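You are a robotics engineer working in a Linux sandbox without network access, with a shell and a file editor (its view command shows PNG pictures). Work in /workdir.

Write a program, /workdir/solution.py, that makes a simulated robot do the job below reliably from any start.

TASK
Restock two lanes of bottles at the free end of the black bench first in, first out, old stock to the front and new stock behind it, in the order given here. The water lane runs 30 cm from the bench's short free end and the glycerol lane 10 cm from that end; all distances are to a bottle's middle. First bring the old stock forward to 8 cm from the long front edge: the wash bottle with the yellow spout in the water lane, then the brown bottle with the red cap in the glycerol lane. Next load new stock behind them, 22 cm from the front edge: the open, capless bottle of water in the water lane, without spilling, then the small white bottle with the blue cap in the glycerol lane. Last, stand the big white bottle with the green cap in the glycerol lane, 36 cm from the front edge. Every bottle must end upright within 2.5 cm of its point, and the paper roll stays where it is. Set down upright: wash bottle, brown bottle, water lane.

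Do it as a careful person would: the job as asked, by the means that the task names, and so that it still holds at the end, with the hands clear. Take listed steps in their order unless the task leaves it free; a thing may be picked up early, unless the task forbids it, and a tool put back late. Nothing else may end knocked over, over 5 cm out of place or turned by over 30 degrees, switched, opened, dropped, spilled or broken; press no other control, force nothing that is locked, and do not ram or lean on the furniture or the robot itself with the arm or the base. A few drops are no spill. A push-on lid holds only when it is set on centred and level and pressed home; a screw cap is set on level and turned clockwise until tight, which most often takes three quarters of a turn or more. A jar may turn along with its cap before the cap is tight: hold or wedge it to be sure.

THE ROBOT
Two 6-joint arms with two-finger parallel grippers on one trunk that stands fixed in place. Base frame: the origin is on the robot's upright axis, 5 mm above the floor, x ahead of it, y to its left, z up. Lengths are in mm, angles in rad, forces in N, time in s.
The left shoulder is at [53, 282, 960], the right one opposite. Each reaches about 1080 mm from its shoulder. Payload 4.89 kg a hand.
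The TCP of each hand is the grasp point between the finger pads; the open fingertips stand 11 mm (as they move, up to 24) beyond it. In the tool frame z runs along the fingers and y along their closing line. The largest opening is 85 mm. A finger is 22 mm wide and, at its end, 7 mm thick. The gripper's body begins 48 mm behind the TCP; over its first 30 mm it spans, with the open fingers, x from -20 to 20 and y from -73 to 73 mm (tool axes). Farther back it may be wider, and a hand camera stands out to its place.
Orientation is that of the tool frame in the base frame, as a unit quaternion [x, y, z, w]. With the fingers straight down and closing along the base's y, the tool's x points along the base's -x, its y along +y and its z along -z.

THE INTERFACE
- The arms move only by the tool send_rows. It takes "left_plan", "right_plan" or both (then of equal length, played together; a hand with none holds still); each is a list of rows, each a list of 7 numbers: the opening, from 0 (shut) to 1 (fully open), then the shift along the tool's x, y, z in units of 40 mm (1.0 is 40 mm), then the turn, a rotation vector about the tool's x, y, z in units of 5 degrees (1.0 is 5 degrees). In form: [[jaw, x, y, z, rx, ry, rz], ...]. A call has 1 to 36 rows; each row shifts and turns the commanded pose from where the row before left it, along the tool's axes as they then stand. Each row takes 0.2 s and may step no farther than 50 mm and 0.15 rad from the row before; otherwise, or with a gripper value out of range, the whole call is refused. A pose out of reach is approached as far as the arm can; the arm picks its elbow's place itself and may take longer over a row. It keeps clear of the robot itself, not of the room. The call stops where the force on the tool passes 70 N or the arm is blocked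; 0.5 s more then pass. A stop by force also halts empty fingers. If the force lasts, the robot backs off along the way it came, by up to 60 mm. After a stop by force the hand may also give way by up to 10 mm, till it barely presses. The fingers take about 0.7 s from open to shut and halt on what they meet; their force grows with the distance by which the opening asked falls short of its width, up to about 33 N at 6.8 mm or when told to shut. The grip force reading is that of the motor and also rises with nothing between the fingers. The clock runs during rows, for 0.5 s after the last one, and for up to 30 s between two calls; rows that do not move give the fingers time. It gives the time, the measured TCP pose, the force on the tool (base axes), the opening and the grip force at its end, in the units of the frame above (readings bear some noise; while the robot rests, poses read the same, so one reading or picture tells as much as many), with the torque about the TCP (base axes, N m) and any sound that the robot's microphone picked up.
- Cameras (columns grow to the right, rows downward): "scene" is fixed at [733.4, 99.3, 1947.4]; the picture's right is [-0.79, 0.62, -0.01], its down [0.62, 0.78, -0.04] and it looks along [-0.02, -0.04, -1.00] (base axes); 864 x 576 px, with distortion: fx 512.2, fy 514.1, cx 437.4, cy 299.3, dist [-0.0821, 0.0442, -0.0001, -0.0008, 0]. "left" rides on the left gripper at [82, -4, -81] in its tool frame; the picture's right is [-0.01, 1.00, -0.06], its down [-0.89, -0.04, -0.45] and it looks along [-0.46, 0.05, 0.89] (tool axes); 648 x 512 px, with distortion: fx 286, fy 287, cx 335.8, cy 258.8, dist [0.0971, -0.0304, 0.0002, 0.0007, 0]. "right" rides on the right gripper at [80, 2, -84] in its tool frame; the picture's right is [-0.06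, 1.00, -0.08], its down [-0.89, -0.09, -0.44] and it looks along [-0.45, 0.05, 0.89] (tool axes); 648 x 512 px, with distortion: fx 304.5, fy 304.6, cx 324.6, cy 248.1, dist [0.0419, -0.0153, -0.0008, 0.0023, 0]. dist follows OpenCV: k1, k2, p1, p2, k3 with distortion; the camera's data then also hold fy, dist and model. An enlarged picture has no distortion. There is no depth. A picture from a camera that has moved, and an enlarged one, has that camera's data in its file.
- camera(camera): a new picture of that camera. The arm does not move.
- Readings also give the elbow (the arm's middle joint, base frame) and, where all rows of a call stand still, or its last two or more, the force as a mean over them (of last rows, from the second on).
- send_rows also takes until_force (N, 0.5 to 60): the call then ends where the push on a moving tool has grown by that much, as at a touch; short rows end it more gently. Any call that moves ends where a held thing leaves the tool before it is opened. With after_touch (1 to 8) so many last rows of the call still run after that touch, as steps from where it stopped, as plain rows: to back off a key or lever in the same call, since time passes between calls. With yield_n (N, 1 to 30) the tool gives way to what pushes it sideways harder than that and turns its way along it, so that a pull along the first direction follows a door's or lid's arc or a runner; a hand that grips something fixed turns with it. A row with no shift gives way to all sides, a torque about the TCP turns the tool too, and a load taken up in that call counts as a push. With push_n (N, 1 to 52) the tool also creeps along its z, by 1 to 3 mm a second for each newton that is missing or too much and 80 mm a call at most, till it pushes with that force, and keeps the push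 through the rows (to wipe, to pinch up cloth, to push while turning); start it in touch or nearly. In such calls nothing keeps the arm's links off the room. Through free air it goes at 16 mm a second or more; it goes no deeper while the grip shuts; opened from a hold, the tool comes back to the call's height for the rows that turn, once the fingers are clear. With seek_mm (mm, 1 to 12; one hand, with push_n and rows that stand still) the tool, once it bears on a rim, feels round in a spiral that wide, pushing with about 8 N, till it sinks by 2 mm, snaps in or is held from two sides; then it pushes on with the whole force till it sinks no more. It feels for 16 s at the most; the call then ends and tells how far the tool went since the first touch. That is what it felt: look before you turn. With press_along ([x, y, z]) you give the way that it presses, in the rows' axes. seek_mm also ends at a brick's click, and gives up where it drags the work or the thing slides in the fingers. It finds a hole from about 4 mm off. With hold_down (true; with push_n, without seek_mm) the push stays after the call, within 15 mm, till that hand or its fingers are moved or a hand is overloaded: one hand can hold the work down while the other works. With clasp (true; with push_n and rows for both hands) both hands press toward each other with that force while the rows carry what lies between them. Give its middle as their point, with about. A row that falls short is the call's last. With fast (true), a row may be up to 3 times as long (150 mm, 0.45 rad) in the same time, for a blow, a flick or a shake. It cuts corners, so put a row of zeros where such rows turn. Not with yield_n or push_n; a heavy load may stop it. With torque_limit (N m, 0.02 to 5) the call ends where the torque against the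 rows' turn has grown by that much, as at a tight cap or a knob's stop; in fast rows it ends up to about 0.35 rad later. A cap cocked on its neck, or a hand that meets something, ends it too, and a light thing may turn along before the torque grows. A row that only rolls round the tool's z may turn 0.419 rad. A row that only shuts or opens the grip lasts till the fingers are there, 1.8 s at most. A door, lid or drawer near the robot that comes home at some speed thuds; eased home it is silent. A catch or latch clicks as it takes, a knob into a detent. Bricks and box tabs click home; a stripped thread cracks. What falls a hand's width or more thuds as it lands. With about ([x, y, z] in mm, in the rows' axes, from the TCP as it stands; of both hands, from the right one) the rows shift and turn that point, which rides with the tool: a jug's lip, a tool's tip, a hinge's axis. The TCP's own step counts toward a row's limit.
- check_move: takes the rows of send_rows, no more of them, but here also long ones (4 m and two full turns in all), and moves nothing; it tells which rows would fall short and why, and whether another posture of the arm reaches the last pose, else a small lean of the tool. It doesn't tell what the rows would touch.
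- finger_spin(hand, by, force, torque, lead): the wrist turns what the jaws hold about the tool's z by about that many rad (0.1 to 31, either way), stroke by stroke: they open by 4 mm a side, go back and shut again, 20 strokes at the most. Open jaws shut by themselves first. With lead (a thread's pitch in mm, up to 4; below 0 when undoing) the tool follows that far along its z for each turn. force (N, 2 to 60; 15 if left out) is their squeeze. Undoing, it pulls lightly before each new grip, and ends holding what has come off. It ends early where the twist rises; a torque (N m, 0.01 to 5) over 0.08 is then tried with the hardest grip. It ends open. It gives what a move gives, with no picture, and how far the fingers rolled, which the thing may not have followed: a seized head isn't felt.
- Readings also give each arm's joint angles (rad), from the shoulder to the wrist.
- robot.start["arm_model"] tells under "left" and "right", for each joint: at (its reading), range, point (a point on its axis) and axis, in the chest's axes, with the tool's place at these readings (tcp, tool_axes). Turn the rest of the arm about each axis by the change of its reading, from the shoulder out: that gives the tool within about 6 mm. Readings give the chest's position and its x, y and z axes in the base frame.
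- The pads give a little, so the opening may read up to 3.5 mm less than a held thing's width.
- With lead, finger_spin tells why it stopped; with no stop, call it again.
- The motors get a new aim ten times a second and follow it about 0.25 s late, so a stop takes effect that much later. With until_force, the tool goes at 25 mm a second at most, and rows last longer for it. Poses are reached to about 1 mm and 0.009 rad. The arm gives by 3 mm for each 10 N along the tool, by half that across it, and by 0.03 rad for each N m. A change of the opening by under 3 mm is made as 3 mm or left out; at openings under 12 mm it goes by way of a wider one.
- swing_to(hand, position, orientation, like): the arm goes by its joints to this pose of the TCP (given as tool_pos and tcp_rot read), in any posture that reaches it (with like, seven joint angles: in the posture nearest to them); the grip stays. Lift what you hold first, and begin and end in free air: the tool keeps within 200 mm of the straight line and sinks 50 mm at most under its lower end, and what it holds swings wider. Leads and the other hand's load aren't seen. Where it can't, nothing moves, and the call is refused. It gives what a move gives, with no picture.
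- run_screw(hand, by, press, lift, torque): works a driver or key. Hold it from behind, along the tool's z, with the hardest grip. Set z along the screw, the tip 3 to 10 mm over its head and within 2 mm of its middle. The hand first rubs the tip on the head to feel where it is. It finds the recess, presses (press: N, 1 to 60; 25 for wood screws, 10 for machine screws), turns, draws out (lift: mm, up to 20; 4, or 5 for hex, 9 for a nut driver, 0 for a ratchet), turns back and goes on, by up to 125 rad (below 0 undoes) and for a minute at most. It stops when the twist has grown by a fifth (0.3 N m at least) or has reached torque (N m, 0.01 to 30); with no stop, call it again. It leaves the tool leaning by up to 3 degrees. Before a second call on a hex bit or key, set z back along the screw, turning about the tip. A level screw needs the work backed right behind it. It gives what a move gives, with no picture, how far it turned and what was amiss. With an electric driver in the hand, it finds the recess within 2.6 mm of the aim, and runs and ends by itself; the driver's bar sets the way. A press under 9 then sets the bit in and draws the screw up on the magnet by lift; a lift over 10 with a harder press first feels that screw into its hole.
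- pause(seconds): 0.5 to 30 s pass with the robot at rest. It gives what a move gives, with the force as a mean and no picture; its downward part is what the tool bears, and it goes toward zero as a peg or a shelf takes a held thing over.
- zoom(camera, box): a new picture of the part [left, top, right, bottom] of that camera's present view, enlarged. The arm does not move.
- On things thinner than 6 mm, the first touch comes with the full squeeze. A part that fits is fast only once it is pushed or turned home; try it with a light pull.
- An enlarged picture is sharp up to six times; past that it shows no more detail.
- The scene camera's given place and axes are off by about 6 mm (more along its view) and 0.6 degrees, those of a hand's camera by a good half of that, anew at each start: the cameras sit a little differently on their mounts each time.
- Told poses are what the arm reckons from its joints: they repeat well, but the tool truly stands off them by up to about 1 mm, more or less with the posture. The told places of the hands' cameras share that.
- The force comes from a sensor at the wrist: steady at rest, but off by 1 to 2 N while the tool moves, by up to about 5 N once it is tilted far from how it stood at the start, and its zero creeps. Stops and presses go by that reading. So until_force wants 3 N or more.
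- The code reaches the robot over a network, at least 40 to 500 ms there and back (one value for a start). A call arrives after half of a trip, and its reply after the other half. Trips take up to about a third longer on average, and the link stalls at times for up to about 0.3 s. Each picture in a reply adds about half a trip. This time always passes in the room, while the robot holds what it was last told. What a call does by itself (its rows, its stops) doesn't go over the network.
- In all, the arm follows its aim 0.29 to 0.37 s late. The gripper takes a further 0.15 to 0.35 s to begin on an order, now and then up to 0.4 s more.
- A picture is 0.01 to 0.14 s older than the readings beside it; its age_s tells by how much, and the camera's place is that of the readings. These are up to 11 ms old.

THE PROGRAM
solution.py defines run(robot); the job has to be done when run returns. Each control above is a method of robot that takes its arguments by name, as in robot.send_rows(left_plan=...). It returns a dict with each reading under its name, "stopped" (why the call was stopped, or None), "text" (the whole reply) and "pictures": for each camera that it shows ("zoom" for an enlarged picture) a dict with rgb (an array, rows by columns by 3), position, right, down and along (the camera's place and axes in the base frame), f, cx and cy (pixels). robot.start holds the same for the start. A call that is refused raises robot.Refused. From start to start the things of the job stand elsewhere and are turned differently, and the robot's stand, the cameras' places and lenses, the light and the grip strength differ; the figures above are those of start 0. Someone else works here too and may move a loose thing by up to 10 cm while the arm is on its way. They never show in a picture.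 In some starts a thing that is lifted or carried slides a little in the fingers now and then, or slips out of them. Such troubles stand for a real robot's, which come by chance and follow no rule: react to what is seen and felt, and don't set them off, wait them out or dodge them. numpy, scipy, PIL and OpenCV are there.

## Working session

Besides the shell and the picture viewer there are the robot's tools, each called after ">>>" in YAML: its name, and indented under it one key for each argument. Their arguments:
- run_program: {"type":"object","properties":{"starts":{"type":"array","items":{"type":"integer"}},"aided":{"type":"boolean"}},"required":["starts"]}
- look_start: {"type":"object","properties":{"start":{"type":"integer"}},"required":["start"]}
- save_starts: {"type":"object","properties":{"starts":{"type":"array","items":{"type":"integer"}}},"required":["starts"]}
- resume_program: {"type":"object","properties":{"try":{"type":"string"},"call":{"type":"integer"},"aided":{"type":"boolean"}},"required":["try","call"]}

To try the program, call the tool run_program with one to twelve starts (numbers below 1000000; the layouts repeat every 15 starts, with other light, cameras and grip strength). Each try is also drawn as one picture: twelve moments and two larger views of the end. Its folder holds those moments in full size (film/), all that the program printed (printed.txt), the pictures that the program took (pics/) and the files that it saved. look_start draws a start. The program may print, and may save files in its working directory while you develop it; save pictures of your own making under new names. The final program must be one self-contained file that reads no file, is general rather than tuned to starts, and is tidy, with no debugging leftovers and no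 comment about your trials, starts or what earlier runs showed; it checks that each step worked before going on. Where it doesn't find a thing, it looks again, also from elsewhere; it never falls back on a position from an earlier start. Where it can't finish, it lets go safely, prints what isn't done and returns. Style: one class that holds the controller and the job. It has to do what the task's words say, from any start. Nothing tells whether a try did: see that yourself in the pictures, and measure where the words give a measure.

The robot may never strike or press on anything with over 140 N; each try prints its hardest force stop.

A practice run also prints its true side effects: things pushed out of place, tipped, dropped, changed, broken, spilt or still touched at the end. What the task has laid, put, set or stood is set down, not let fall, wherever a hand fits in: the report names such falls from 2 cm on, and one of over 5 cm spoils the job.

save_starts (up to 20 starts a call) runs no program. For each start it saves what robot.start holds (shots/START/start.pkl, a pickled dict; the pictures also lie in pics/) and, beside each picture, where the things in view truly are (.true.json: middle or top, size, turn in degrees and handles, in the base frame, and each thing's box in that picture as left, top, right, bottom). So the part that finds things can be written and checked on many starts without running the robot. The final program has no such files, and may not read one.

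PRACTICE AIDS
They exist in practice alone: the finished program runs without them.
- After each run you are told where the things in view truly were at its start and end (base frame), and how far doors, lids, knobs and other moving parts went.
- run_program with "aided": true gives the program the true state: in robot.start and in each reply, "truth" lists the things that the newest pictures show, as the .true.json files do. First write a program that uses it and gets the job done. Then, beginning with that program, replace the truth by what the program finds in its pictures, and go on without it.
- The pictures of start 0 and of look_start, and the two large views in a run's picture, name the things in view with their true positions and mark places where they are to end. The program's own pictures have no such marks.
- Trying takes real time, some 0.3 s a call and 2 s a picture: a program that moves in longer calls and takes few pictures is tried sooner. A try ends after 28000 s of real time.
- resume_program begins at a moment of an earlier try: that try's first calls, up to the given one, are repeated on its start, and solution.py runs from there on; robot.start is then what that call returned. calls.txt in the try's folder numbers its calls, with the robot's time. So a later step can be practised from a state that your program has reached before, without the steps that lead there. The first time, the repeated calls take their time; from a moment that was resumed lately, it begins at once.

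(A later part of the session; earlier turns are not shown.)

```bash
cd /workdir && cat src/0*.py src/1*.py src/2*.py src/3*.py
```

```text
"""Restock two lanes of bottles at the free end of the bench, first in, first out.

Lengths are in mm, angles in rad, forces in N.  Bench coordinates are (u, v, h): the distance
from the short free end, the distance from the long front edge and the height over the top.
A hand's pose is (x, y, z, yaw, pitch, roll) in the base frame; pitch is the fingers' dip below
the horizontal, and at roll 0 the hand camera is underneath, at +-pi on top.
"""
from contextlib import suppress

import cv2
import numpy as np
from scipy import ndimage
from scipy.interpolate import BSpline
from scipy.spatial.distance import cdist
from scipy.spatial.transform import Rotation

# The steps in their order: which bottle, and its place (u, v).
PLACES = {"wash": (300, 80), "brown": (100, 80), "water": (300, 220),
          "small": (100, 220), "big": (100, 360)}

# How each bottle is recognised.  hue: the cap's range in degrees.  size: a first guess of body
# radius, height to the cap's top, cap radius, cap height and the shoulder's height under the cap;
# the cameras then measure them.
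KINDS = {
    "wash": {"label": "wash bottle", "hue": (28, 68), "size": (37, 162, 21, 20, 38)},
    "brown": {"label": "brown bottle", "hue": (-25, 14), "size": (38, 190, 18, 21, 40)},
    "small": {"label": "small white bottle", "hue": (195, 240), "size": (32, 150, 18, 21, 40)},
    "big": {"label": "big white bottle", "hue": (100, 170), "size": (52, 240, 18, 21, 42)},
    "water": {"label": "open water bottle", "hue": None, "size": (40, 180, 24, 20, 35)},
}
SIZE_SPREAD = np.array([0.05, 0.05, 0.05, 0.06, 0.15])
# The share of a bottle's outline that has to lie on edges in the pictures for it to count as seen.
LEAST_SUPPORT = 0.45

# Furniture as boxes in bench coordinates: (lower corner, upper corner).
BENCH = ((0, 0, -900), (1450, 690, 0))
FIXTURES = [((-3000, 670, -900), (3000, 2000, 3000)),   # wall with the bench's upstand
            ((285, 395, 555), (3000, 900, 3000)),       # low wall cabinet
            ((-3000, 395, 735), (300, 900, 3000)),      # high wall cabinet
            ((-430, 475, 245), (-80, 900, 760)),        # towel dispenser
            ((-390, 500, 175), (-120, 900, 300))]       # the towel that hangs from it

# The robot.  Arms: upper arm, forearm, sideways step, wrist link and wrist-to-TCP lengths.
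SIDES = {"left": 1, "right": -1}
OTHER = {"left": "right", "right": "left"}
ARM_BASE = np.array([60.0, 420.0, 960.0])
UPPER_ARM, FOREARM, WRIST_STEP, WRIST_LINK, TOOL_LENGTH = 425.0, 392.0, 134.0, 100.0, 242.0
TRUNK = [((-130, -560, 700), (175, 560, 805)), ((-140, -60, 700), (10, 60, 1900))]
# Balls (x, y, z, radius) in the tool frame that enclose wrist, gripper, cameras and fingers.
HAND_BALLS = np.array([
    (0, 0, -258, 46), (0, 0, -215, 44), (0, 0, -175, 44), (0, 0, -135, 43), (0, 0, -97, 42),
    (-48, 0, -85, 32), (55, 0, -100, 15), (88, 0, -93, 24), (0, 20, -68, 27), (0, -20, -68, 27),
    (0, 52, -62, 26), (0, -52, -62, 26), (0, 50, -32, 19), (0, -50, -32, 19),
    (0, 49, 0, 14), (0, -49, 0, 14)], float)
# Boxes in the tool frame for one half of the open gripper, which its own camera can't see past.
GRIPPER_BOXES = [((-12, 40, -30), (12, 58, 13)), ((-21, 34, -50), (16, 66, -26)),
                 ((-21, 24, -80), (16, 78, -40)), ((-66, 0, -110), (-30, 26, -46))]

# The map of the other things on the bench: its cell, its extent in cells, and the height that
# is taken as filled wherever the cameras haven't seen through.
CELL = 7.0
MAP_SHAPE = (143, 96)
MAP_RIM = 16
CLUTTER_HEIGHT = 300.0

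# Handling.  The fingertips' lowest corner (tool frame) goes GRIP_DEPTH below a bottle's top,
# and the bottle travels just clear of the bench, so that it never has far to fall.
FINGER_CORNER = np.array([11.0, 0.0, 22.0])
GRIP_DEPTH = 21.0
LIFT = np.array([0, 0, 15.0, 0, 0, 0])
REST = {"left": np.array([380, 450, 1260, 0, np.pi / 2, 0]), "right": np.array([380, -400, 1260, 0, np.pi / 2, 0])}
POSE_SCALE = np.array([1, 1, 1, 150, 150, 60])

UP = np.array([0.0, 0.0, 1.0])


class Restocker:
    """Looks at the bench, plans each bottle's way round the other things and moves it."""

    def __init__(self, robot):
        self.robot = robot
        self.reading = robot.start
        self.rng = np.random.default_rng(0)
        # What the cameras measure.  Cameras: shift and turn of the mount.  Bench: its corner
        # and heading.  Bottles: x, y and size.  Oval: how far the wash bottle is out of round.
        self.model = {"scene": np.zeros(6), "left": np.zeros(6), "right": np.zeros(6), "oval": np.zeros(1)}
        self.sizes = {}
        self.spout = 0.0
        self.least_support = LEAST_SUPPORT
        self.heights = self.field = self.surveyed = None
        self.jaw = {hand: 1.0 for hand in SIDES}
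        self.pose = {hand: self.measured_pose(hand, np.array([0, 0, 0, 0, np.pi / 2, 0]))
                     for hand in SIDES}

    # ------------------------------------------------------------------ geometry

    @staticmethod
    def bench_axes(bench):
        cos, sin = np.cos(bench[3]), np.sin(bench[3])
        return np.array([[cos, sin, 0], [sin, -cos, 0], [0, 0, 1]])

    def to_bench(self, points):
        bench = self.model["bench"]
        return (points - bench[:3]) @ self.bench_axes(bench)

    def from_bench(self, points):
        bench = self.model["bench"]
        return np.asarray(points, float) @ self.bench_axes(bench) + bench[:3]

    def bottles(self):
        return [name for name in KINDS if name in self.model]

    def foot(self, name):
        return np.r_[self.model[name][:2], self.model["bench"][2]]

    @staticmethod
    def box_distance(points, box):
        beyond = [np.maximum(low - part, part - high) for part, low, high in zip(np.moveaxis(points, -1, 0), *box)]
        return np.sqrt(sum(np.maximum(part, 0) ** 2 for part in beyond)) + np.minimum(np.maximum.reduce(beyond), 0)

    @staticmethod
    def hits_box(eye, rays, box, reach=np.inf):
        rays = np.where(rays == 0, 1e-9, rays)
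        first, second = (np.array(box[0]) - eye) / rays, (np.array(box[1]) - eye) / rays
        enter, leave = np.minimum(first, second).max(-1), np.maximum(first, second).min(-1)
        return (enter < leave) & (leave > 0) & (enter < reach)

    @staticmethod
    def tool_axes(poses):
        """The tool's x, y and z axes, as rows, for each pose."""
        yaw, pitch, roll = poses[..., 3], poses[..., 4], poses[..., 5, None]
        z = np.stack([np.cos(pitch) * np.cos(yaw), np.cos(pitch) * np.sin(yaw), -np.sin(pitch)], -1)
        y = np.stack([-np.sin(yaw), np.cos(yaw), 0 * yaw], -1)
        x = np.cross(y, z)
        cos, sin = np.cos(roll), np.sin(roll)
        return np.stack([x * cos + y * sin, y * cos - x * sin, z], -2)

    def measured_pose(self, hand, near):
        """The hand's pose as read, with the angles that lie closest to those of `near`."""
        axes = Rotation.from_quat(self.reading[hand + "_tcp_rot"]).as_matrix().T
        pose = np.r_[self.reading[hand + "_tool_pos"], near[3:]]
        for _ in range(30):
            now = self.tool_axes(pose)
            slope = (self.tool_axes(pose + 1e-4 * np.eye(6)[3:]) - now).reshape(3, 9) / 1e-4
            pose[3:] += np.linalg.solve(slope @ slope.T + 0.05 * np.eye(3), slope @ (axes - now).ravel())
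        return pose

    def arm_balls(self, hand, poses):
        """Balls that enclose the arm at each pose (middles, radii), and its reserve of reach."""
        def dot(a, b):
            return np.einsum("...i,...i", a, b)

        side = SIDES[hand]
        base = ARM_BASE * [1, side, 1]
        axes = self.tool_axes(poses)
        tool_x, tool_z = axes[..., 0, :], axes[..., 2, :]
        wrist = poses[..., :3] - TOOL_LENGTH * tool_z - base
        radius = np.maximum(np.hypot(wrist[..., 0], wrist[..., 1]), WRIST_STEP + 1)
        swing = np.arctan2(wrist[..., 1], wrist[..., 0]) + side * np.arcsin(WRIST_STEP / radius)
        out = np.stack([np.cos(swing), np.sin(swing), 0 * swing], -1)
        inward = side * np.cross(out, UP)
        dip = np.arctan2(-dot(tool_z, out), -tool_z[..., 2])
        link = np.cos(dip)[..., None] * out - np.sin(dip)[..., None] * UP
        end = wrist - WRIST_LINK * link - WRIST_STEP * inward
        span = np.linalg.norm(end, axis=-1)
        cos = np.clip((span ** 2 - UPPER_ARM ** 2 - FOREARM ** 2) / (2 * UPPER_ARM * FOREARM), -1, 1)
        bend = np.arccos(cos)
        lean = (np.arctan2(dot(end, out), end[..., 2])
                - np.arctan2(FOREARM * np.sin(bend), UPPER_ARM + FOREARM * cos))
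        elbow = UPPER_ARM * (np.sin(lean)[..., None] * out + np.cos(lean)[..., None] * UP)
        twist = np.arctan2(dot(tool_x, np.cross(link, tool_z)), -dot(tool_x, link))
        twist = poses[..., 5] + (twist - poses[..., 5] + np.pi) % (2 * np.pi) - np.pi
        reserve = np.minimum.reduce([
            2 * (UPPER_ARM + FOREARM - 4 - span), span - 250, radius - 230, 300 * (2.99 - abs(twist)),
            300 * (4.68 - lean - bend + dip), 300 * (0.93 - abs(dot(tool_z, inward)))])
        balls = [(elbow * k + 138 * inward, 56) for k in (0.4, 0.55, 0.7, 0.85)]
        balls += [(elbow + k * inward, 64) for k in (0, 70, 140)]
        balls += [(elbow + (end - elbow) * k / 8, 54 if k == 1 else 46) for k in range(1, 8)]
        balls += [(end + k * inward, 45) for k in (-13, 40, 90)]
        balls += [(end + WRIST_STEP * inward + k * link, 45) for k in (-12, 50, 112)]
        middles = np.concatenate([np.stack([ball[0] for ball in balls], -2) + base,
                                  poses[..., None, :3] + HAND_BALLS[:, :3] @ axes], -2)
        return middles, np.r_[[ball[1] for ball in balls], HAND_BALLS[:, 3]], reserve

    # ------------------------------------------------------------------ pictures

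    def camera_frame(self, view, mount=None):
        """A view's place and its axes (right, down, along), corrected for the mount's error."""
        mount = self.model[view["camera"]] if mount is None else mount
        axes = np.array([view["right"], view["down"], view["along"]])
        return view["position"] + mount[:3] @ axes, cv2.Rodrigues(mount[3:])[0] @ axes

    def project(self, view, points, mount=None):
        eye, axes = self.camera_frame(view, mount)
        local = (points - eye) @ axes.T
        depth = np.maximum(local[..., 2], 1.0)
        x, y = local[..., 0] / depth, local[..., 1] / depth
        k1, k2, p1, p2, k3 = view["dist"]
        r2 = np.minimum(x * x + y * y, view["widest"])
        inside = r2 < view["widest"]
        gain = 1 + r2 * (k1 + r2 * (k2 + r2 * k3))
        column = x * gain + inside * (2 * p1 * x * y + p2 * (r2 + 2 * x * x))
        row = y * gain + inside * (p1 * (r2 + 2 * y * y) + 2 * p2 * x * y)
        return np.stack([column * view["f"] + view["cx"], row * view["fy"] + view["cy"]], -1)

    @staticmethod
    def lookup(layer, pixels):
        """A layer's values at the nearest pixels; zero outside the picture."""
        height, width = layer.shape
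        column = np.rint(np.clip(pixels[..., 0], -1, width)).astype(int)
        row = np.rint(np.clip(pixels[..., 1], -1, height)).astype(int)
        inside = (column >= 0) & (column < width) & (row >= 0) & (row < height)
        return layer[row * inside, column * inside] * inside

    def make_view(self, camera, picture):
        """A picture with its sight lines and the mask of what the robot itself hides in it."""
        view = {"fy": picture["f"], "dist": np.zeros(5), **picture, "camera": camera}
        height, width = view["rgb"].shape[:2]
        k1, k2, _, _, k3 = view["dist"]
        true = np.linspace(0, 2.2, 200)
        seen = true * (1 + k1 * true ** 2 + k2 * true ** 4 + k3 * true ** 6)
        true, seen = true[:seen.argmax() + 1], seen[:seen.argmax() + 1]
        view["widest"] = true[-1] ** 2
        x, y = np.meshgrid((np.arange(1.5, width, 4) - view["cx"]) / view["f"],
                           (np.arange(1.5, height, 4) - view["cy"]) / view["fy"])
        off_axis = np.hypot(x, y) + 1e-9
        gain = np.interp(off_axis, seen, true) / off_axis
        eye, axes = self.camera_frame(view)
        rays = np.stack([x * gain, y * gain, np.ones_like(x)], -1) @ axes
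        rays /= np.linalg.norm(rays, axis=-1, keepdims=True)
        hidden = (off_axis > 0.92 * seen[-1]) | self.hits_box(eye, rays, TRUNK[1])
        for hand, pose in self.pose.items():
            middles, radii, _ = self.arm_balls(hand, pose)
            if hand == camera:
                middles, radii = middles[:-len(HAND_BALLS)], radii[:-len(HAND_BALLS)]
                for mirror in (1, -1):
                    tool = self.tool_axes(pose) * [[1], [mirror], [1]]
                    for box in GRIPPER_BOXES:
                        hidden |= self.hits_box(tool @ (eye - pose[:3]), rays @ tool.T, box)
            offsets = middles - eye
            tangents = np.sqrt(np.maximum((offsets ** 2).sum(1) - (radii + 12) ** 2, 0))
            hidden |= (rays @ offsets.T > tangents).any(-1)
        view["rays"], view["hidden"] = rays, ndimage.binary_dilation(hidden, iterations=2)
        view["open"] = self.full_size(view, ~view["hidden"])
        if "bench" in self.model:
            self.add_colours(view)
        return view

    @staticmethod
    def full_size(view, mask):
        return cv2.resize(mask.astype(np.uint8), view["rgb"].shape[1::-1], interpolation=cv2.INTER_NEAREST) > 0

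    def add_colours(self, view):
        """Masks what the wall furniture hides, and takes out the colour cast by the grey bench."""
        eye = self.to_bench(self.camera_frame(view)[0])
        rays = view["rays"] @ self.bench_axes(self.model["bench"])
        to_top = eye[2] / np.maximum(-rays[..., 2], 1e-6)
        hidden = view["hidden"].copy()
        for box in FIXTURES[1:]:
            if eye[2] > box[0][2] + 250:
                hidden |= self.hits_box(eye, rays, box, to_top)
        view["open"] = self.full_size(view, ~hidden)
        spots = eye + rays * to_top[..., None]
        top = ndimage.binary_erosion(self.box_distance(spots, BENCH) < 0.1, border_value=1)
        view["top"] = top = self.full_size(view, top & ~hidden)
        colour = cv2.GaussianBlur(view["rgb"].astype(np.float32), (0, 0), 0.8)
        grey = colour[top if top.sum() > 5000 else view["open"] | (not view["open"].any())][::7] + 2
        view["colour"] = colour / np.median(grey / grey.mean(1, keepdims=True), axis=0)
        hue, saturation, value = cv2.split(cv2.cvtColor(view["colour"] / 255, cv2.COLOR_RGB2HSV))
        view["hue"], view["vivid"] = hue.astype(np.int16), (saturation > 0.25) & (saturation * value > 0.09)

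    @staticmethod
    def cap_colour(view, name):
        low, high = KINDS[name]["hue"]
        return view["vivid"] & ((view["hue"] - low) % 360 < high - low)
```

```bash
cd /workdir && cat src/4*.py src/5*.py src/6*.py
```

```text
    # ------------------------------------------------------------------ fitting outlines

    def bench_points(self, bench):
        """Points along the front edge and along the free end of the bench's top."""
        front = np.linspace((15, 0, 0), (750, 0, 0), 40)
        end = np.linspace((0, 15, 0), (0, 620, 0), 40)
        return np.concatenate([front, end]) @ self.bench_axes(bench) + bench[:3]

    @staticmethod
    def profile(bottle):
        """Height and radius at a bottle's foot, shoulder, neck and cap."""
        radius, height, cap, cap_height, taper = bottle[2:]
        neck = height - cap_height
        return np.array([(0.5, radius - 3), (5, radius), (neck - taper, radius),
                         (neck - 0.77 * taper, 0.94 * radius), (neck - 2, cap - 2), (neck, cap), (height, cap)])

    def bottle_points(self, bottle, floor, oval):
        """Rings of points on a bottle: five round the body, then two round the cap or neck."""
        x, y, rings = *bottle[:2], self.profile(bottle)
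        angle = np.linspace(0, 2 * np.pi, 36, endpoint=False)
        heights, radii = rings[:, :1] + 0 * angle, rings[:, 1:] + 0 * angle
        radii[:4] += oval * np.cos(2 * (angle - self.spout))
        return np.stack([x + radii * np.cos(angle), y + radii * np.sin(angle), floor + heights], -1).reshape(-1, 3)

    def points_of(self, name, model):
        if name == "bench":
            return self.bench_points(model["bench"])
        return self.bottle_points(model[name], model["bench"][2], model["oval"] * (name == "wash"))

    def bottle_hulls(self, view, name):
        """The pixels of a bottle's points, and which of them outline its body and its cap."""
        pixels = self.project(view, self.points_of(name, self.model)).astype(np.float32)
        if np.abs(pixels).max() > 5000:
            return pixels, []
        split = len(pixels) * 5 // 7
        return pixels, [cv2.convexHull(pixels[:split], returnPoints=False).ravel(),
                        cv2.convexHull(pixels[split:], returnPoints=False).ravel() + split]

    def silhouettes(self, view, names, margin):
        mask = np.zeros(view["open"].shape, np.uint8)
        for name in names:
            pixels, hulls = self.bottle_hulls(view, name)
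            for hull in hulls:
                corners = np.rint(pixels[hull]).astype(np.int32)
                cv2.fillConvexPoly(mask, corners, 1)
                cv2.polylines(mask, [corners], True, 1, 2 * margin + 1)
        return mask > 0

    def outline(self, view, name):
        """Samples of a thing's visible outline, as weights on its points, and their normals."""
        eye = self.camera_frame(view)[0]
        points = self.points_of(name, self.model)
        blend, normals, visible = np.eye(len(points)), [], view["open"]
        bottles = self.bottles()
        if name == "bench":
            tangents = np.gradient(self.project(view, points).reshape(2, -1, 2), axis=1).reshape(-1, 2)
            # Seen from outside, the slab's dark side face lies against the floor instead.
            keep = np.repeat(self.to_bench(eye)[1::-1] > 10, len(points) // 2)
            weights, normals = blend[keep], tangents[keep, ::-1] * [1, -1]
        else:
            pixels, hulls = self.bottle_hulls(view, name)
            weights, normals = blend[:0], np.zeros((0, 2))
            for hull, count in zip(hulls, (44, 26)):
                following = np.roll(hull, -1)
                sides = pixels[following] - pixels[hull]
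                run = np.r_[0, np.cumsum(np.linalg.norm(sides, axis=1))]
                at = np.interp((np.arange(count) + 0.5) / count * run[-1], run, np.arange(len(run)))
                index, part = at.astype(int) % len(hull), (at % 1)[:, None]
                mixed = blend[hull[index]] * (1 - part) + blend[following[index]] * part
                if hull is hulls[0]:
                    keep = [cv2.pointPolygonTest(pixels[hulls[1]], tuple(map(float, p)), True) < -2
                            for p in mixed @ pixels]
                else:
                    keep = (mixed @ points[:, 2] > points[:, 2].max() - 12) | bool(KINDS[name]["hue"])
                weights = np.r_[weights, mixed[keep]]
                normals = np.r_[normals, sides[index][keep][:, ::-1] * [1, -1]]
            # Clear plastic shows only against the dark top.
            visible = visible if KINDS[name]["hue"] else view["top"]
            distance = np.linalg.norm(self.foot(name) - eye)
            bottles = [other for other in bottles if np.linalg.norm(self.foot(other) - eye) < distance]
        visible = visible & ~self.silhouettes(view, bottles, 2)
        keep = self.lookup(visible, self.project(view, weights @ points))
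        normals = normals[keep]
        return weights[keep], normals / (np.linalg.norm(normals, axis=1, keepdims=True) + 1e-9)

    def match_edges(self, view, name, reach):
        """Finds the picture's edge within `reach` mm of each sample of a thing's outline."""
        weights, normals = self.outline(view, name)
        if len(weights) < 6:
            return None
        points = weights @ self.points_of(name, self.model)
        pixels = self.project(view, points)
        eye, axes = self.camera_frame(view)
        scale = view["f"] / np.maximum((points - eye) @ axes[2], 30)
        window = np.maximum(reach * scale, 2.5)[:, None]
        steps = np.arange(-np.ceil(window.max()) - 2, np.ceil(window.max()) + 3)
        line = (pixels[:, None] + steps[:, None] * normals[:, None]).astype(np.float32)
        colour = cv2.remap(view["colour"], line[..., 0], line[..., 1], cv2.INTER_LINEAR,
                           borderMode=cv2.BORDER_REPLICATE)
        slope = np.linalg.norm(colour[:, 2:] - colour[:, :-2], axis=-1)
        before, peak, after, steps = slope[:, :-2], slope[:, 1:-1], slope[:, 2:], steps[2:-2]
        contrast = peak / (colour[:, 2:-2].mean(-1) + 30)
        merit = np.sqrt(contrast) * (1 - (steps / (window + 1)) ** 2)
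        merit *= (peak >= before) & (peak > after) & (contrast > 0.12) & (np.abs(steps) <= window)
        best = (np.arange(len(points)), merit.argmax(1))
        curve = np.minimum(before[best] - 2 * peak[best] + after[best], -1e-6)
        shift = steps[best[1]] + np.clip((before[best] - after[best]) / (2 * curve), -0.5, 0.5)
        return {"weights": weights, "normals": normals, "scale": scale, "shift": shift,
                "found": merit[best] > 0, "pixels": pixels}

    def fit(self, views, names, priors, reaches):
        """Moves the model's entries in `priors` (mean, spread) till the named outlines lie on edges."""
        ends = np.cumsum([len(self.model[key]) for key in priors])
        slots = {key: slice(end - len(self.model[key]), end) for key, end in zip(priors, ends)}
        mean, spread = (np.concatenate(part) for part in zip(*priors.values()))
        for reach in reaches:
            matrix = np.eye(len(mean))
            vector = (mean - np.concatenate([self.model[key] for key in priors])) / spread
            for view in views:
                for name in names:
                    match = self.match_edges(view, name, reach)
                    if match is None:
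                        continue
                    slopes = np.zeros((len(match["shift"]), len(mean)))
                    for key in {view["camera"], name, "bench", "oval"} & set(priors):
                        for k, nudge in enumerate(np.diag(spread[slots[key]]) * 0.01):
                            model = {**self.model, key: self.model[key] + nudge}
                            moved = self.project(view, match["weights"] @ self.points_of(name, model),
                                                 model[view["camera"]]) - match["pixels"]
                            slopes[:, slots[key].start + k] = (moved * match["normals"]).sum(1) / 0.01
                    tolerance = np.maximum(0.35 * reach * match["scale"], 0.8)
                    weight = match["found"] / (1 + (match["shift"] / tolerance) ** 2) ** 2
                    weight = weight / (4 + 8 * match["scale"] ** 2)
                    matrix += slopes.T * weight @ slopes
                    vector += slopes.T * weight @ match["shift"]
            change = np.linalg.solve(matrix, vector) * spread
            for key, slot in slots.items():
                self.model[key] = self.model[key] + change[slot]

    def support(self, views, name):
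        """The share of a thing's visible outline that lies on edges in the pictures."""
        slack = 1.8 if self.sizes else 5.0
        matches = [match for match in (self.match_edges(view, name, 2 * slack) for view in views) if match]
        close = [match["found"] & (np.abs(match["shift"]) < np.maximum(slack * match["scale"], 1.2))
                 for match in matches]
        return sum(part.sum() for part in close) / (sum(map(len, close)) + 10)

    # ------------------------------------------------------------------ finding things

    def find_bench(self, views):
        """Seeks the corner where two long dark-to-light edges meet, alike in all views."""
        cell, half = 8.0, 100
        axis = np.arange(-half, half + 1) * cell
        along, across = np.meshgrid(axis, axis, indexing="ij")
        shades = [np.log(cv2.GaussianBlur(view["rgb"].mean(2), (0, 0), 1.5) + 10) for view in views]
        best = 0
        for height in (865, 885, 905):
            middle = np.array([600.0, -100.0, height])
            grid = np.stack([along, across, 0 * along], -1) + middle
            slope = np.zeros((2, *along.shape), np.float32)
            for view, shade in zip(views, shades):
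                pixels = self.project(view, grid)
                plan = np.where(self.lookup(view["open"], pixels), self.lookup(shade, pixels), np.nan)
                change = np.nan_to_num(np.gradient(plan))
                slope += change / np.maximum(np.hypot(*change) / 0.2, 1)
            for heading in np.radians(np.arange(-30, 120, 1.0)):
                cos, sin = np.cos(heading), np.sin(heading)
                rows = ((along * cos + across * sin) / cell + half).astype(np.float32)
                columns = ((along * sin - across * cos) / cell + half).astype(np.float32)
                x, y = (cv2.remap(part, columns, rows, cv2.INTER_LINEAR) for part in slope)
                end = cv2.blur(-x * cos - y * sin, (70, 1), anchor=(0, 0), borderType=cv2.BORDER_CONSTANT)
                front = cv2.blur(y * cos - x * sin, (1, 80), anchor=(0, 0), borderType=cv2.BORDER_CONSTANT)
                score = np.maximum(end, 0) * np.maximum(front, 0)
                if score.max() > best:
                    best, index = score.max(), score.argmax()
                    u, v = along.flat[index], across.flat[index]
                    self.model["bench"] = np.r_[middle + [u * cos + v * sin, u * sin - v * cos, 0], heading]
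        return np.sqrt(best)

    def fit_bench(self, views):
        self.fit(views, ["bench"], {"bench": (self.model["bench"], [40, 40, 40, 0.05])},
                 (50, 50, 40, 30, 20, 12, 8, 8))

    def bottle_scores(self, views, name, spots):
        """How well a bottle of this kind standing at each spot would explain the views."""
        radius, height, cap, cap_height, _ = self.sizes.get(name, KINDS[name]["size"])
        total, count = 0, 1.0
        for view in views:
            aside = np.cross(spots - self.camera_frame(view)[0], UP)
            aside /= np.linalg.norm(aside, axis=-1, keepdims=True) + 1e-9
            if KINDS[name]["hue"]:
                layer, visible, width = self.cap_colour(view, name) * 1.0, view["open"], cap
                levels = height * np.array([0.93, 1, 1.07]) - cap_height / 2
            else:
                layer, width = np.log(view["colour"].min(-1) + 10), radius
                visible = view["open"] & ~self.silhouettes(view, self.bottles(), 2)
                levels = height * np.array([0.15, 0.4, 0.65])
            middles = spots + levels[:, None, None, None] * UP
            pixels = [self.project(view, middles + aside * width * k) for k in (0, -0.6, 0.6, -1.5, 1.5)]
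            inner, left, right, far_left, far_right = (self.lookup(layer, part) for part in pixels)
            seen = self.lookup(visible, pixels[0])
            if KINDS[name]["hue"]:
                score = (inner + left + right) / 3 - (far_left + far_right) / 2
            else:
                seen = seen & self.lookup(view["top"], pixels[3]) & self.lookup(view["top"], pixels[4])
                score = np.clip(np.minimum(left - far_left, right - far_right) / 0.6, 0, 1)
            total, count = total + seen * score, count + seen
        return (total / count).max(0) if KINDS[name]["hue"] else (total / count).mean(0)

    def fit_bottle(self, views, name, start, reaches=(24, 20, 16, 16, 12, 12, 8, 8, 5, 4)):
        """Fits a bottle from a first guess of its place; returns how well the views bear it out."""
        size = np.array(self.sizes.get(name, KINDS[name]["size"]), float)
        self.model[name] = np.r_[start[:2], size]
        spread = np.r_[20, 20, size * SIZE_SPREAD * (0.01 if name in self.sizes else 1)]
        self.fit(views, [name], {name: (self.model[name], spread)}, reaches)
        if (np.abs(self.model[name][2:] / size - 1) > 4 * SIZE_SPREAD).any():
            return 0.0
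        return self.support(views, name)

    def find_bottle(self, views, name):
        """Searches the whole working area for an upright bottle of this kind."""
        u, v = np.meshgrid(np.arange(10, 900, 8.0), np.arange(10, 660, 8.0), indexing="ij")
        spots = self.from_bench(np.stack([u, v, 0 * u], -1))
        self.model.pop(name, None)
        scores = ndimage.gaussian_filter(self.bottle_scores(views, name, spots), 0.7)
        for other in self.bottles():
            scores[np.linalg.norm(spots - self.foot(other), axis=-1) < self.model[other][2] + 20] = 0
        # Without a cap's colour to go by, the outline has to fit all the better.
        needed = self.least_support + (-0.1 if KINDS[name]["hue"] else 0.25)
        best, found = 0.0, None
        for _ in range(4):
            score, spot = scores.max(), spots.reshape(-1, 3)[scores.argmax()]
            if score < max(0.2, best):
                break
            scores[np.linalg.norm(spots - spot, axis=-1) < 35] = 0
            support = self.fit_bottle(views, name, spot)
            self.note("cand", name, self.to_bench(spot).round(), round(score, 2), round(support, 2))
            if support > needed and score * support ** 2 > best:
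                best, found = score * support ** 2, self.model[name]
        self.model.pop(name, None)
        if found is not None:
            self.model[name] = found
        return found is not None

    def calibrate(self, views):
        """Fits the bench, the bottles and the cameras' mounts together."""
        names = self.bottles()
        priors = {"bench": (self.model["bench"], [15, 15, 15, 0.02]),
                  "oval": (np.zeros(1), [2.0]),
                  "scene": (np.zeros(6), [5, 5, 8, 0.008, 0.008, 0.008])}
        for hand in SIDES:
            priors[hand] = (np.zeros(6), [2.5, 2.5, 3.5, 0.005, 0.005, 0.005])
        for name in names:
            size = np.array(KINDS[name]["size"], float)
            priors[name] = (np.r_[self.model[name][:2], size], np.r_[20, 20, SIZE_SPREAD * size])
        self.fit(views, ["bench"] + names, priors, (20, 16, 12, 8, 6, 4, 4, 3))
        for view in views:
            self.add_colours(view)
        self.sizes.update({name: self.model[name][2:] for name in names})

    # ------------------------------------------------------------------ the spout and the other things

    def spout_points(self, heading):
        """Points along the wash bottle's spout, from the middle of its foot."""
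        out, up = np.array([(0, 12), (0, 28), (12, 42), (28, 41), (42, 31), (54, 19), (66, 9)]).T
        return np.stack([out * np.cos(heading), out * np.sin(heading), self.model["wash"][3] + up], -1)

    def find_spout(self, views):
        headings = np.radians(np.arange(0, 360, 3))
        points = np.array([self.spout_points(heading)[3:] for heading in headings]) + self.foot("wash")
        score = sum(self.lookup(cv2.GaussianBlur(self.cap_colour(view, "wash") * 1.0, (0, 0), 4).clip(0, 0.25)
                                * ~self.silhouettes(view, ["wash"], 4), self.project(view, points))
                    for view in views)
        self.spout = headings[score.sum(1).argmax()]

    def bare_top(self, view):
        """Where a view would show the bare top if only the bottles stood on it."""
        spout = cv2.dilate(self.cap_colour(view, "wash").astype(np.uint8), np.ones((9, 9))) > 0
        near = np.zeros(spout.shape, np.uint8)
        if "wash" in self.model:
            line = self.project(view, self.spout_points(self.spout) + self.foot("wash"))
            cv2.polylines(near, [np.clip(line, -5000, 5000).astype(np.int32)], False, 1, 45)
        return view["top"] & ~self.silhouettes(view, self.bottles(), 5) & ~(spout & (near > 0))

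    def clutter_masks(self, view):
        """Where a view should show the bare top, and where it shows something else instead."""
        clear = self.bare_top(view)
        if clear.sum() < 2000:
            return clear & False, clear & False
        shade = np.log(cv2.GaussianBlur(view["colour"], (0, 0), 0.7) + 12)
        slope = np.hypot(*(cv2.Sobel(shade, -1, *way, scale=1 / 8) for way in ((1, 0), (0, 1)))).mean(-1)
        grey = shade.mean(-1)
        tint = np.ptp(cv2.GaussianBlur(shade, (0, 0), 1.5), axis=-1)
        limit = max(0.028, 4.0 * np.median(slope[clear]))
        marked = (slope > limit) & (slope > 0.6 * cv2.dilate(slope, np.ones((5, 5))))
        marked |= (tint > 0.2) | (grey > np.percentile(grey[clear], 35) + 0.8)
        disc = cv2.getStructuringElement(cv2.MORPH_ELLIPSE, (25, 25))
        marked = cv2.morphologyEx((marked & clear).astype(np.uint8), cv2.MORPH_CLOSE, disc) > 0
        return clear, marked & clear

    @staticmethod
    def without_specks(mask, least):
        labels, _ = ndimage.label(mask, np.ones((3,) * mask.ndim))
        return mask & (np.bincount(labels.ravel())[labels] >= least)

    def map_clutter(self, views):
        """The height of whatever else stands on the bench: space that the views don't see through."""
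        def grown_up(solid):
            solid = self.without_specks(solid, 12)
            for level in range(1, len(levels)):
                solid[..., level] |= unsure[..., level] & solid[..., max(level - 3, 0):level].any(-1)
            return solid

        levels = np.arange(2 * CELL, CLUTTER_HEIGHT, CELL)
        grid = np.meshgrid(*(CELL * np.arange(count) for count in MAP_SHAPE), levels, indexing="ij")
        points = self.from_bench(np.stack(grid, -1))
        masks = [self.clutter_masks(view) for view in views]
        self.dbg = masks
        seen, blocked, sight = 0, 0, 0
        for view, (clear, marked) in zip(views, masks):
            state = self.lookup(clear.astype(np.uint8) + marked, self.project(view, points))
            rays = points - view["position"]
            seen, blocked = seen + (state > 0), blocked + (state > 1)
            sight = sight + rays * ((state > 1) / np.linalg.norm(rays, axis=-1))[..., None]
        spread = np.sqrt(np.maximum(1 - (sight ** 2).sum(-1) / np.maximum(blocked, 1) ** 2, 0))
        likely = (blocked >= 0.7 * seen) & (blocked >= 4) & (spread > 0.25)
        unsure = blocked >= 0.6 * seen
        solid = grown_up(likely & (levels < 40))
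        # Of a clear jar only the lid may show: it counts if what stands behind doesn't explain it.
        floating, unexplained = likely & (levels < 165) & ~solid, 0
        for view, (_, marked) in zip(views, masks):
            covered = np.zeros(marked.shape, np.uint8)
            pixels = self.project(view, points[solid]).clip(0, np.array(marked.shape[::-1]) - 1).astype(int)
            covered[pixels[:, 1], pixels[:, 0]] = 1
            fresh = marked & (cv2.dilate(covered, np.ones((19, 19))) == 0)
            unexplained = unexplained + 1 * self.lookup(fresh, self.project(view, points[floating]))
        solid[floating] = unexplained >= 3
        heights = (grown_up(solid) * (levels + CELL / 2)).max(-1)
        self.set_clutter(ndimage.grey_closing(heights * self.without_specks(heights > 0, 14), 7))
```

```bash
cd /workdir && cat src/7*.py src/8*.py
```

```text
    # ------------------------------------------------------------------ planning

    def set_clutter(self, heights):
        """Turns a height map into the distance from the clutter at each cell of the space above."""
        free = np.arange(0, CLUTTER_HEIGHT + MAP_RIM * CELL, CELL) >= np.pad(heights, MAP_RIM)[..., None]
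        self.heights, self.field = heights, CELL * (ndimage.distance_transform_edt(free) - 0.5)

    def bottle_balls(self, name):
        """Balls (x, y, z, radius) that enclose a bottle where it stands."""
        heights, radii = self.profile(self.model[name]).T
        levels = np.linspace(15, heights[-1] - 9, 14)
        balls = np.c_[levels[:, None] * UP, np.interp(levels + 4, heights, radii) + 2]
        if name == "wash":
            balls[:, 3] += abs(self.model["oval"][0]) / 2
            spout = self.spout_points(self.spout)
            balls = np.r_[balls, np.c_[spout, np.full(len(spout), 9)]]
        return balls + np.r_[self.foot(name), 0]

    @staticmethod
    def ball_distance(points, balls):
        parts = np.array_split(points.reshape(-1, 3), points.size // 15000 + 1)
        distances = [(cdist(balls[:, :3], part) - balls[:, 3:]).min(0) for part in parts]
        return np.concatenate(distances).reshape(points.shape[:-1])

    def clearance(self, hand, poses, without=None, load=None):
        """The least room round the arm at each pose, and round its load (balls in the tool frame)."""
        middles, radii, reserve = self.arm_balls(hand, poses)
        local = self.to_bench(middles)
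        idle = OTHER[hand]
        rooms = [self.box_distance(local, box) for box in [BENCH] + FIXTURES]
        rooms += [self.box_distance(middles, box) for box in TRUNK]
        rooms += [self.ball_distance(middles, np.c_[self.arm_balls(idle, self.pose[idle])[:2]][::2]) - 40]
        room = np.minimum((np.minimum.reduce(rooms) - radii).min(-1), 2 * reserve)
        if load is not None:
            middles = np.concatenate([middles, poses[..., None, :3] + load[:, :3] @ self.tool_axes(poses)], -2)
            radii, local = np.r_[radii, load[:, 3]], self.to_bench(middles)
            # A carried bottle stays over the top.
            room = np.minimum(room, 2 * (local[..., -len(load), :2].min(-1) - 15))
        low = local[..., 2] < CLUTTER_HEIGHT + MAP_RIM * CELL
        rooms = [ndimage.map_coordinates(self.field, (local[low] / CELL + [MAP_RIM, MAP_RIM, 0]).T,
                                         order=1, mode="nearest")]
        rooms += [self.ball_distance(middles[low], self.bottle_balls(name))
                  for name in self.bottles() if name != without]
        things = np.full(low.shape, np.inf)
        things[low] = np.minimum.reduce(rooms)
        return np.minimum(room, (things - radii).min(-1))

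    @staticmethod
    def risk(room):
        return np.exp(-np.maximum(room, 0) / 8) + (np.minimum(room, 0) / 4 - 0.5) ** 2 - 0.25

    def route(self, hand, start, end, name=None, load=None):
        """Breeds a smooth path with room to spare: an empty hand keeps high, a bottle low.

        Returns its poses, its cost and its least clearance.
        """
        def room_along(paths):
            near_start = np.maximum(1 - np.linalg.norm((paths - start) * POSE_SCALE, axis=-1) / 60, 0)
            return self.clearance(hand, paths, name, load) + allowance * near_start

        def judged(knots):
            paths = weights @ knots
            risks = self.risk(room_along(paths))
            steps = np.linalg.norm(np.gradient(paths, axis=1) * POSE_SCALE, axis=-1) / 400
            if load is None:
                height = np.maximum(self.model["bench"][2] + CLUTTER_HEIGHT + 30 - paths[..., 2], 0) / 300
            else:
                lift = np.maximum(paths[..., 2] - start[2], 0)
                height = np.interp(lift, (0, 28, 45, 300), (0, 0.25, 1.0, 1.3))
            return risks.max(1) + 2 * risks.mean(1) + (steps * (height + 2 * steps)).sum(1)

        # A tight start can't be helped, as long as the path leads out of it.
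        allowance = np.clip(6 - self.clearance(hand, start[None], name, load)[0], 0, 16)
        count = 8
        spline = BSpline(np.r_[0, 0, np.linspace(0, 1, count - 1), 1, 1], np.eye(count), 2)
        weights = spline(np.linspace(0, 1, 40))
        inner = np.r_[0, np.ones(count - 2), 0][:, None]
        spread = inner * ([90, 90, 50, 0.4, 0.25, 0] if load is None else [90, 90, 20, 0.4, 0, 0])
        straight = np.linspace(start, end, count)
        arch = np.r_[[start], np.linspace(start, end, count - 2), [end]]
        rises = (20, 60, 120, 200, 280)
        arches = np.array([arch + inner * [0, 0, rise, 0, 0, 0] for rise in rises])
        families = [np.r_[[straight], arches]] if load is None else [straight[None], arches]
        best = (np.inf, straight)
        for knots in families:
            costs = judged(knots)
            for generation in range(32 if costs.min() > 0.1 else 0):
                brood = 60 if generation else 200
                noise = ndimage.gaussian_filter1d(self.rng.normal(size=(brood, count, 6)), 0.8, axis=1)
                noise *= self.rng.random((brood, 1, 6)) < 0.6
                noise *= np.exp(self.rng.uniform(-min(generation / 3, 3), 0.6, (brood, 1, 1)))
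                young = knots[self.rng.integers(len(knots), size=brood)] + noise * spread
                young[..., 2] = np.maximum(young[..., 2], min(start[2], end[2]))
                knots, costs = np.r_[knots, young], np.r_[costs, judged(young)]
                fittest = np.argsort(costs)[:max(16 - generation, 3)]
                knots, costs = knots[fittest], costs[fittest]
            if costs.min() < best[0]:
                best = (costs.min(), knots[costs.argmin()])
            if best[0] < 0.7:
                break
        path = spline(np.linspace(0, 1, 200)) @ best[1]
        return path, best[0], room_along(path).min()

    def grasp_poses(self, name, foot, yaws, pitch):
        """Poses in which the fingertips lie along the whole height of a bottle's cap or neck."""
        poses = np.zeros((len(yaws), 6))
        poses[:, 3], poses[:, 4] = yaws, pitch
        ahead = np.c_[np.cos(yaws), np.sin(yaws), 0 * yaws]
        corner = foot + (self.sizes[name][1] - GRIP_DEPTH) * UP - 13 * (pitch - np.pi / 4) * ahead
        poses[:, :3] = corner - FINGER_CORNER @ self.tool_axes(poses)
        return poses

    @staticmethod
    def backed_off(poses, share=1.0, back=45):
        """Poses on the straight way by which the open hand comes down to a grasp and leaves it."""
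        yaw = poses[..., 3]
        away = np.stack([-back * np.cos(yaw), -back * np.sin(yaw), 90 + 0 * yaw, *[0 * yaw] * 3], -1)
        return poses + share * away

    def choose_grip(self, hand, name, goal, pitch):
        """The hand's best headings for taking and for leaving a bottle: cost, both poses and load."""
        def ways_to(foot):
            offset = foot - ARM_BASE * [1, SIDES[hand], 1]
            grasps = self.grasp_poses(name, foot, np.arctan2(offset[1], offset[0]) + turns, pitch)
            return np.array([self.backed_off(grasps, share) for share in np.linspace(0, 1, 7)])

        turns = np.radians(np.arange(-80, 81, 4))
        load, ways = self.bottle_balls(name), ways_to(self.foot(name))
        middles, radii, _ = self.arm_balls(hand, ways)
        own = (self.ball_distance(middles, load) - radii).min((0, 2))
        room = np.minimum(self.clearance(hand, np.r_[ways, ways[:1] + LIFT], name).min(0), 3 * own + 6)
        taking = self.risk(room) + 0.05 * turns ** 2
        grasp = ways[0, taking.argmin()]
        load[:, :3] = (load[:, :3] - grasp[:3]) @ self.tool_axes(grasp).T
        ways = ways_to(goal)
        room = np.minimum(self.clearance(hand, ways, name).min(0), self.clearance(hand, ways[0] + LIFT, name, load))
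        leaving = self.risk(room) + 0.05 * (turns ** 2 + (ways[0, :, 3] - grasp[3]) ** 2)
        return taking.min() + leaving.min() + 0.04 * abs(pitch - 1.1), grasp, ways[0, leaving.argmin()], load

    def plan_move(self, name, goal):
        """Chooses hand, grasp and path for taking a bottle to a goal; None if there is no room."""
        grips = [(*self.choose_grip(hand, name, goal, pitch), hand)
                 for hand in SIDES for pitch in np.radians((20, 27, 35, 43, 52, 62, 72, 80))]
        best = None
        for cost, grasp, release, load, hand in sorted(grips, key=lambda grip: grip[0])[:6]:
            if cost > 1.2 or (best and best["cost"] < cost + 0.4):
                break
            path, path_cost, room = self.route(hand, grasp + LIFT, release + LIFT, name, load)
            if room > 0 and (best is None or cost + path_cost < best["cost"]):
                best = {"name": name, "cost": cost + path_cost, "hand": hand, "grasp": grasp, "path": path, "room": room}
        return best

    def plan_room(self, name, goal):
        """A plan for standing aside a bottle that is in this one's way; None if that doesn't help."""
        u, v = np.meshgrid(np.arange(70, 700, 30), np.arange(70, 600, 30))
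        spots = np.c_[u.ravel(), v.ravel()]
        bare = ndimage.distance_transform_edt(self.heights == 0)[tuple((spots / CELL).astype(int).T)] * CELL
        spots = spots[(cdist(spots, list(PLACES.values())).min(1) > 120) & (bare > 70)]
        spots = self.from_bench(np.c_[spots, np.zeros(len(spots))])
        others = [other for other in self.bottles() if other != name and not self.in_place(other)]
        for other in sorted(others, key=lambda other: cdist([self.foot(other)], [goal, self.foot(name)]).min()):
            standing = self.model.pop(other)
            wanted, taken = self.plan_move(name, goal), [self.foot(bottle)[:2] for bottle in self.bottles()]
            self.model[other] = standing
            if wanted is None:
                continue
            swept = self.arm_balls(wanted["hand"], wanted["path"][::10])[0][:, -len(HAND_BALLS):, :2]
            free = spots[cdist(spots[:, :2], np.r_[swept.reshape(-1, 2), taken]).min(1) > standing[2] + 70]
            for spot in free[np.linalg.norm(free - self.foot(other), axis=1).argsort()[:30:3]]:
                plan = self.plan_move(other, spot)
                if plan:
                    return plan
        return None

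    # ------------------------------------------------------------------ moving

    def take_reading(self, reading, hand, poses):
        """Keeps a call's readings, and the hand's pose, which lies near one of `poses`."""
        self.reading = reading
        axes = Rotation.from_quat(reading[hand + "_tcp_rot"]).as_matrix().T
        nearest = (self.tool_axes(poses) * axes).sum((1, 2))[::-1].argmax()
        self.pose[hand] = self.measured_pose(hand, poses[::-1][nearest])

    def is_at(self, hand, pose):
        """Whether the hand is at a pose, allowing for how the arm gives under a load."""
        slack = 1 + np.linalg.norm(self.reading[hand + "_wrist_force"]) / 12
        return (np.linalg.norm((self.pose[hand] - pose)[:3]) < 6 * slack
                and np.linalg.norm(self.tool_axes(self.pose[hand]) - self.tool_axes(pose)) < 0.06 * slack)

    def follow(self, hand, path, step, **options):
        """Drives the hand along a path in rows of up to `step` mm; True if it got to the end."""
        path = np.vstack([self.pose[hand], path])
        moves = np.diff(path, axis=0)
        run = np.maximum(np.linalg.norm(moves[:, :3], axis=1), 330 * np.abs(moves[:, 3:]).sum(1))
        run = np.r_[0, np.cumsum(run + 1e-9)]
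        time = np.linspace(0, 1, int(1.3 * run[-1] / step) + 2)[1:]
        eased = run[-1] * (time - 0.3 * np.sin(2 * np.pi * time) / (2 * np.pi))
        poses = np.stack([np.interp(eased, run, part) for part in path.T], -1)
        for part in np.array_split(poses, (len(poses) + 35) // 36):
            part = np.vstack([self.pose[hand], part])
            axes = self.tool_axes(part)
            axes[0] = Rotation.from_quat(self.reading[hand + "_tcp_rot"]).as_matrix().T
            shifts = np.einsum("kij,kj->ki", axes[:-1], np.diff(part[:, :3], axis=0)) / 40
            turns = Rotation.from_matrix(axes[:-1] @ axes[1:].transpose(0, 2, 1)).as_rotvec() / np.radians(5)
            rows = np.c_[np.full(len(shifts), self.jaw[hand]), shifts, turns].tolist()
            self.take_reading(self.robot.send_rows(**{hand + "_plan": rows}, **options), hand, part)
            if self.reading["stopped"] or not self.is_at(hand, part[-1]):
                step == 3 or self.note("STOP", hand, str(self.reading["stopped"])[:70], (self.pose[hand] - part[-1]).round(2), self.reading[hand + "_wrist_force"])
                return False
        return True

    def travel(self, hand, pose):
        """Takes the empty hand to a pose by a clear path; False if it doesn't get there."""
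        if self.is_at(hand, pose):
            return True
        path, _, room = self.route(hand, self.pose[hand], pose)
        if room < 8: self.note("tight travel", hand, round(room))
        return room > 0 and self.follow(hand, path, 40)

    def set_jaw(self, hand, opening):
        self.jaw[hand] = opening
        reading = self.robot.send_rows(**{hand + "_plan": [[opening, 0, 0, 0, 0, 0, 0]] * 2})
        self.take_reading(reading, hand, self.pose[hand][None])

    def borne(self, hand):
        """The downward force on the resting hand."""
        self.take_reading(self.robot.pause(seconds=0.5), hand, self.pose[hand][None])
        return -self.reading[hand + "_wrist_force"][2]

    def withdraw(self, hand, name=None):
        """Lifts the open hand up and back, off the named bottle."""
        ends = np.array([self.backed_off(self.pose[hand], back=back) for back in (45, 20, 0, 70)])
        rooms = self.clearance(hand, np.linspace(self.pose[hand], ends, 8)[1:], name).min(0)
        self.follow(hand, ends[np.minimum(rooms, 5).argmax()], 14)

    def rest(self):
        """Brings both hands to their places above and beside the work."""
        for _ in range(4):
            stuck = [hand for hand in SIDES if not self.travel(hand, REST[hand])]
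            if not stuck:
                return
            for hand in stuck:
                if self.pose[hand][2] < REST[hand][2] - 60:
                    self.withdraw(hand)
        raise RuntimeError("a hand can't get back to its resting place")

    # ------------------------------------------------------------------ looking

    def look(self, *cameras):
        self.robot.pause(seconds=0.5)
        return [self.make_view(camera, self.robot.camera(camera=camera)["pictures"][camera]) for camera in cameras]

    def viewpoints(self):
        """Poses above all clutter from which the hand cameras see the work from many sides."""
        u, v = np.meshgrid(np.arange(-50, 700, 50), np.arange(-50, 550, 50))
        spots = np.c_[u.ravel(), v.ravel(), np.full(u.size, CLUTTER_HEIGHT + 55)]
        spots = self.from_bench(spots + np.r_[self.rng.uniform(-25, 25, 2), 0])
        middle = self.from_bench([330, 330, 0])
        chosen = {hand: [] for hand in SIDES}
        for roll, pitch, count, width in ((0, 1.25, 10, 400), (2.75, 0.8, 6, 700)):
            poses, hands = [], []
            for hand, side in SIDES.items():
                out = (spots - ARM_BASE * [1, side, 1]) @ [1, 1j, 0]
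                toward = (middle - spots) @ [1, 1j, 0] + 150 * out / np.abs(out)
                yaws = np.angle(out) + np.clip(np.angle(toward / out), -0.7, 0.7)
                offered = np.c_[spots, yaws, np.tile([pitch, -side * roll], (len(spots), 1))]
                poses += list(offered[self.clearance(hand, offered) > 20])
                hands += [hand] * (len(poses) - len(hands))
            if not poses:
                continue
            eyes = (np.array(poses)[:, :3] + [82, 0, -82] @ self.tool_axes(np.array(poses)) - middle)[:, :2]
            merit = np.exp(-(eyes ** 2).sum(1) / width ** 2)
            picks = [merit.argmax()]
            while len(picks) < count:
                picks.append((merit * cdist(eyes, eyes[picks]).min(1)).argmax())
            for pick in picks:
                chosen[hands[pick]].append(poses[pick])
        return chosen

    def tour(self):
        """Takes pictures of the bench from all the viewpoints."""
        self.set_clutter(np.full(MAP_SHAPE, CLUTTER_HEIGHT))
        views = []
        for hand, poses in self.viewpoints().items():
            while poses:
                pose = poses.pop(np.linalg.norm((poses - self.pose[hand]) * [1, 1, 1, 200, 200, 300], axis=1).argmin())
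                if self.travel(hand, pose):
                    views += self.look(hand)
            self.rest()
        return views + self.look("scene", *SIDES)

    def find_bottles(self, views):
        for name in KINDS:
            self.model.pop(name, None)
        # The capped bottles come first: they help to calibrate the cameras for the clear one.
        for names in ([name for name in KINDS if KINDS[name]["hue"]], KINDS):
            for name in names:
                if name not in self.model:
                    self.find_bottle(views, name)
            if "wash" in self.model:
                self.find_spout(views)
            if set(self.bottles()) - set(self.sizes):
                self.calibrate(views)

    def survey(self):
        """Finds the bottles and maps all else on the bench, from new viewpoints if anything is amiss."""
        self.rest()
        for _ in range(2):
            views = self.tour()
            if not self.sizes:
                self.fit_bench(views)
            self.find_bottles(views)
            self.note("survey", round(self.support(views, "bench"), 2), *[f"{n} {self.to_bench(self.foot(n))[:2].round()} {self.support(views, n):.2f}" for n in self.bottles()])
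            self.map_clutter(views)
            views = views[-3:]
            self.surveyed = self.scene_record(views[0])
            if len(self.bottles()) == len(KINDS) and self.as_expected(views, KINDS):
                return

    def scene_record(self, scene):
        return self.bare_top(scene), cv2.GaussianBlur(np.log(scene["colour"].mean(-1) + 15), (0, 0), 1.0)

    def clutter_moved(self, scene):
        """Whether, apart from the bottles, edges on the bench have come or gone since the survey."""
        (open_then, then), (open_now, now) = self.surveyed, self.scene_record(scene)
        change = np.hypot(*np.gradient(now - then))
        shown = ndimage.binary_erosion(open_then & open_now, iterations=4)
        changed = shown & (change > max(0.045, 3.5 * np.median(np.r_[0, change[shown]])))
        if self.without_specks(changed, 15).sum() > 100: self.note("fresh", self.without_specks(changed, 15).sum())
        return self.without_specks(changed, 15).sum() > 350

    def as_expected(self, views, names, refine=None):
        """Whether the bottles stand where they are thought to, as far as the views show them.

        The bottle `refine` takes its place from these views.
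        """
        for name in names:
            if sum(len(self.outline(view, name)[0]) for view in views) < 30:
                continue
            before, old_support = self.model[name], self.support(views, name)
            new_support = self.fit_bottle(views, name, before, (10, 7, 5, 4))
            shift = np.linalg.norm((self.model[name] - before)[:2])
            confirmed = new_support > self.least_support and shift < 8
            self.note("   check", name, round(old_support, 2), round(new_support, 2), round(shift, 1), [len(self.outline(v, name)[0]) for v in views])
            if not (confirmed and name == refine):
                self.model[name] = before
            if not confirmed and old_support < self.least_support:
                return False
        return True
```

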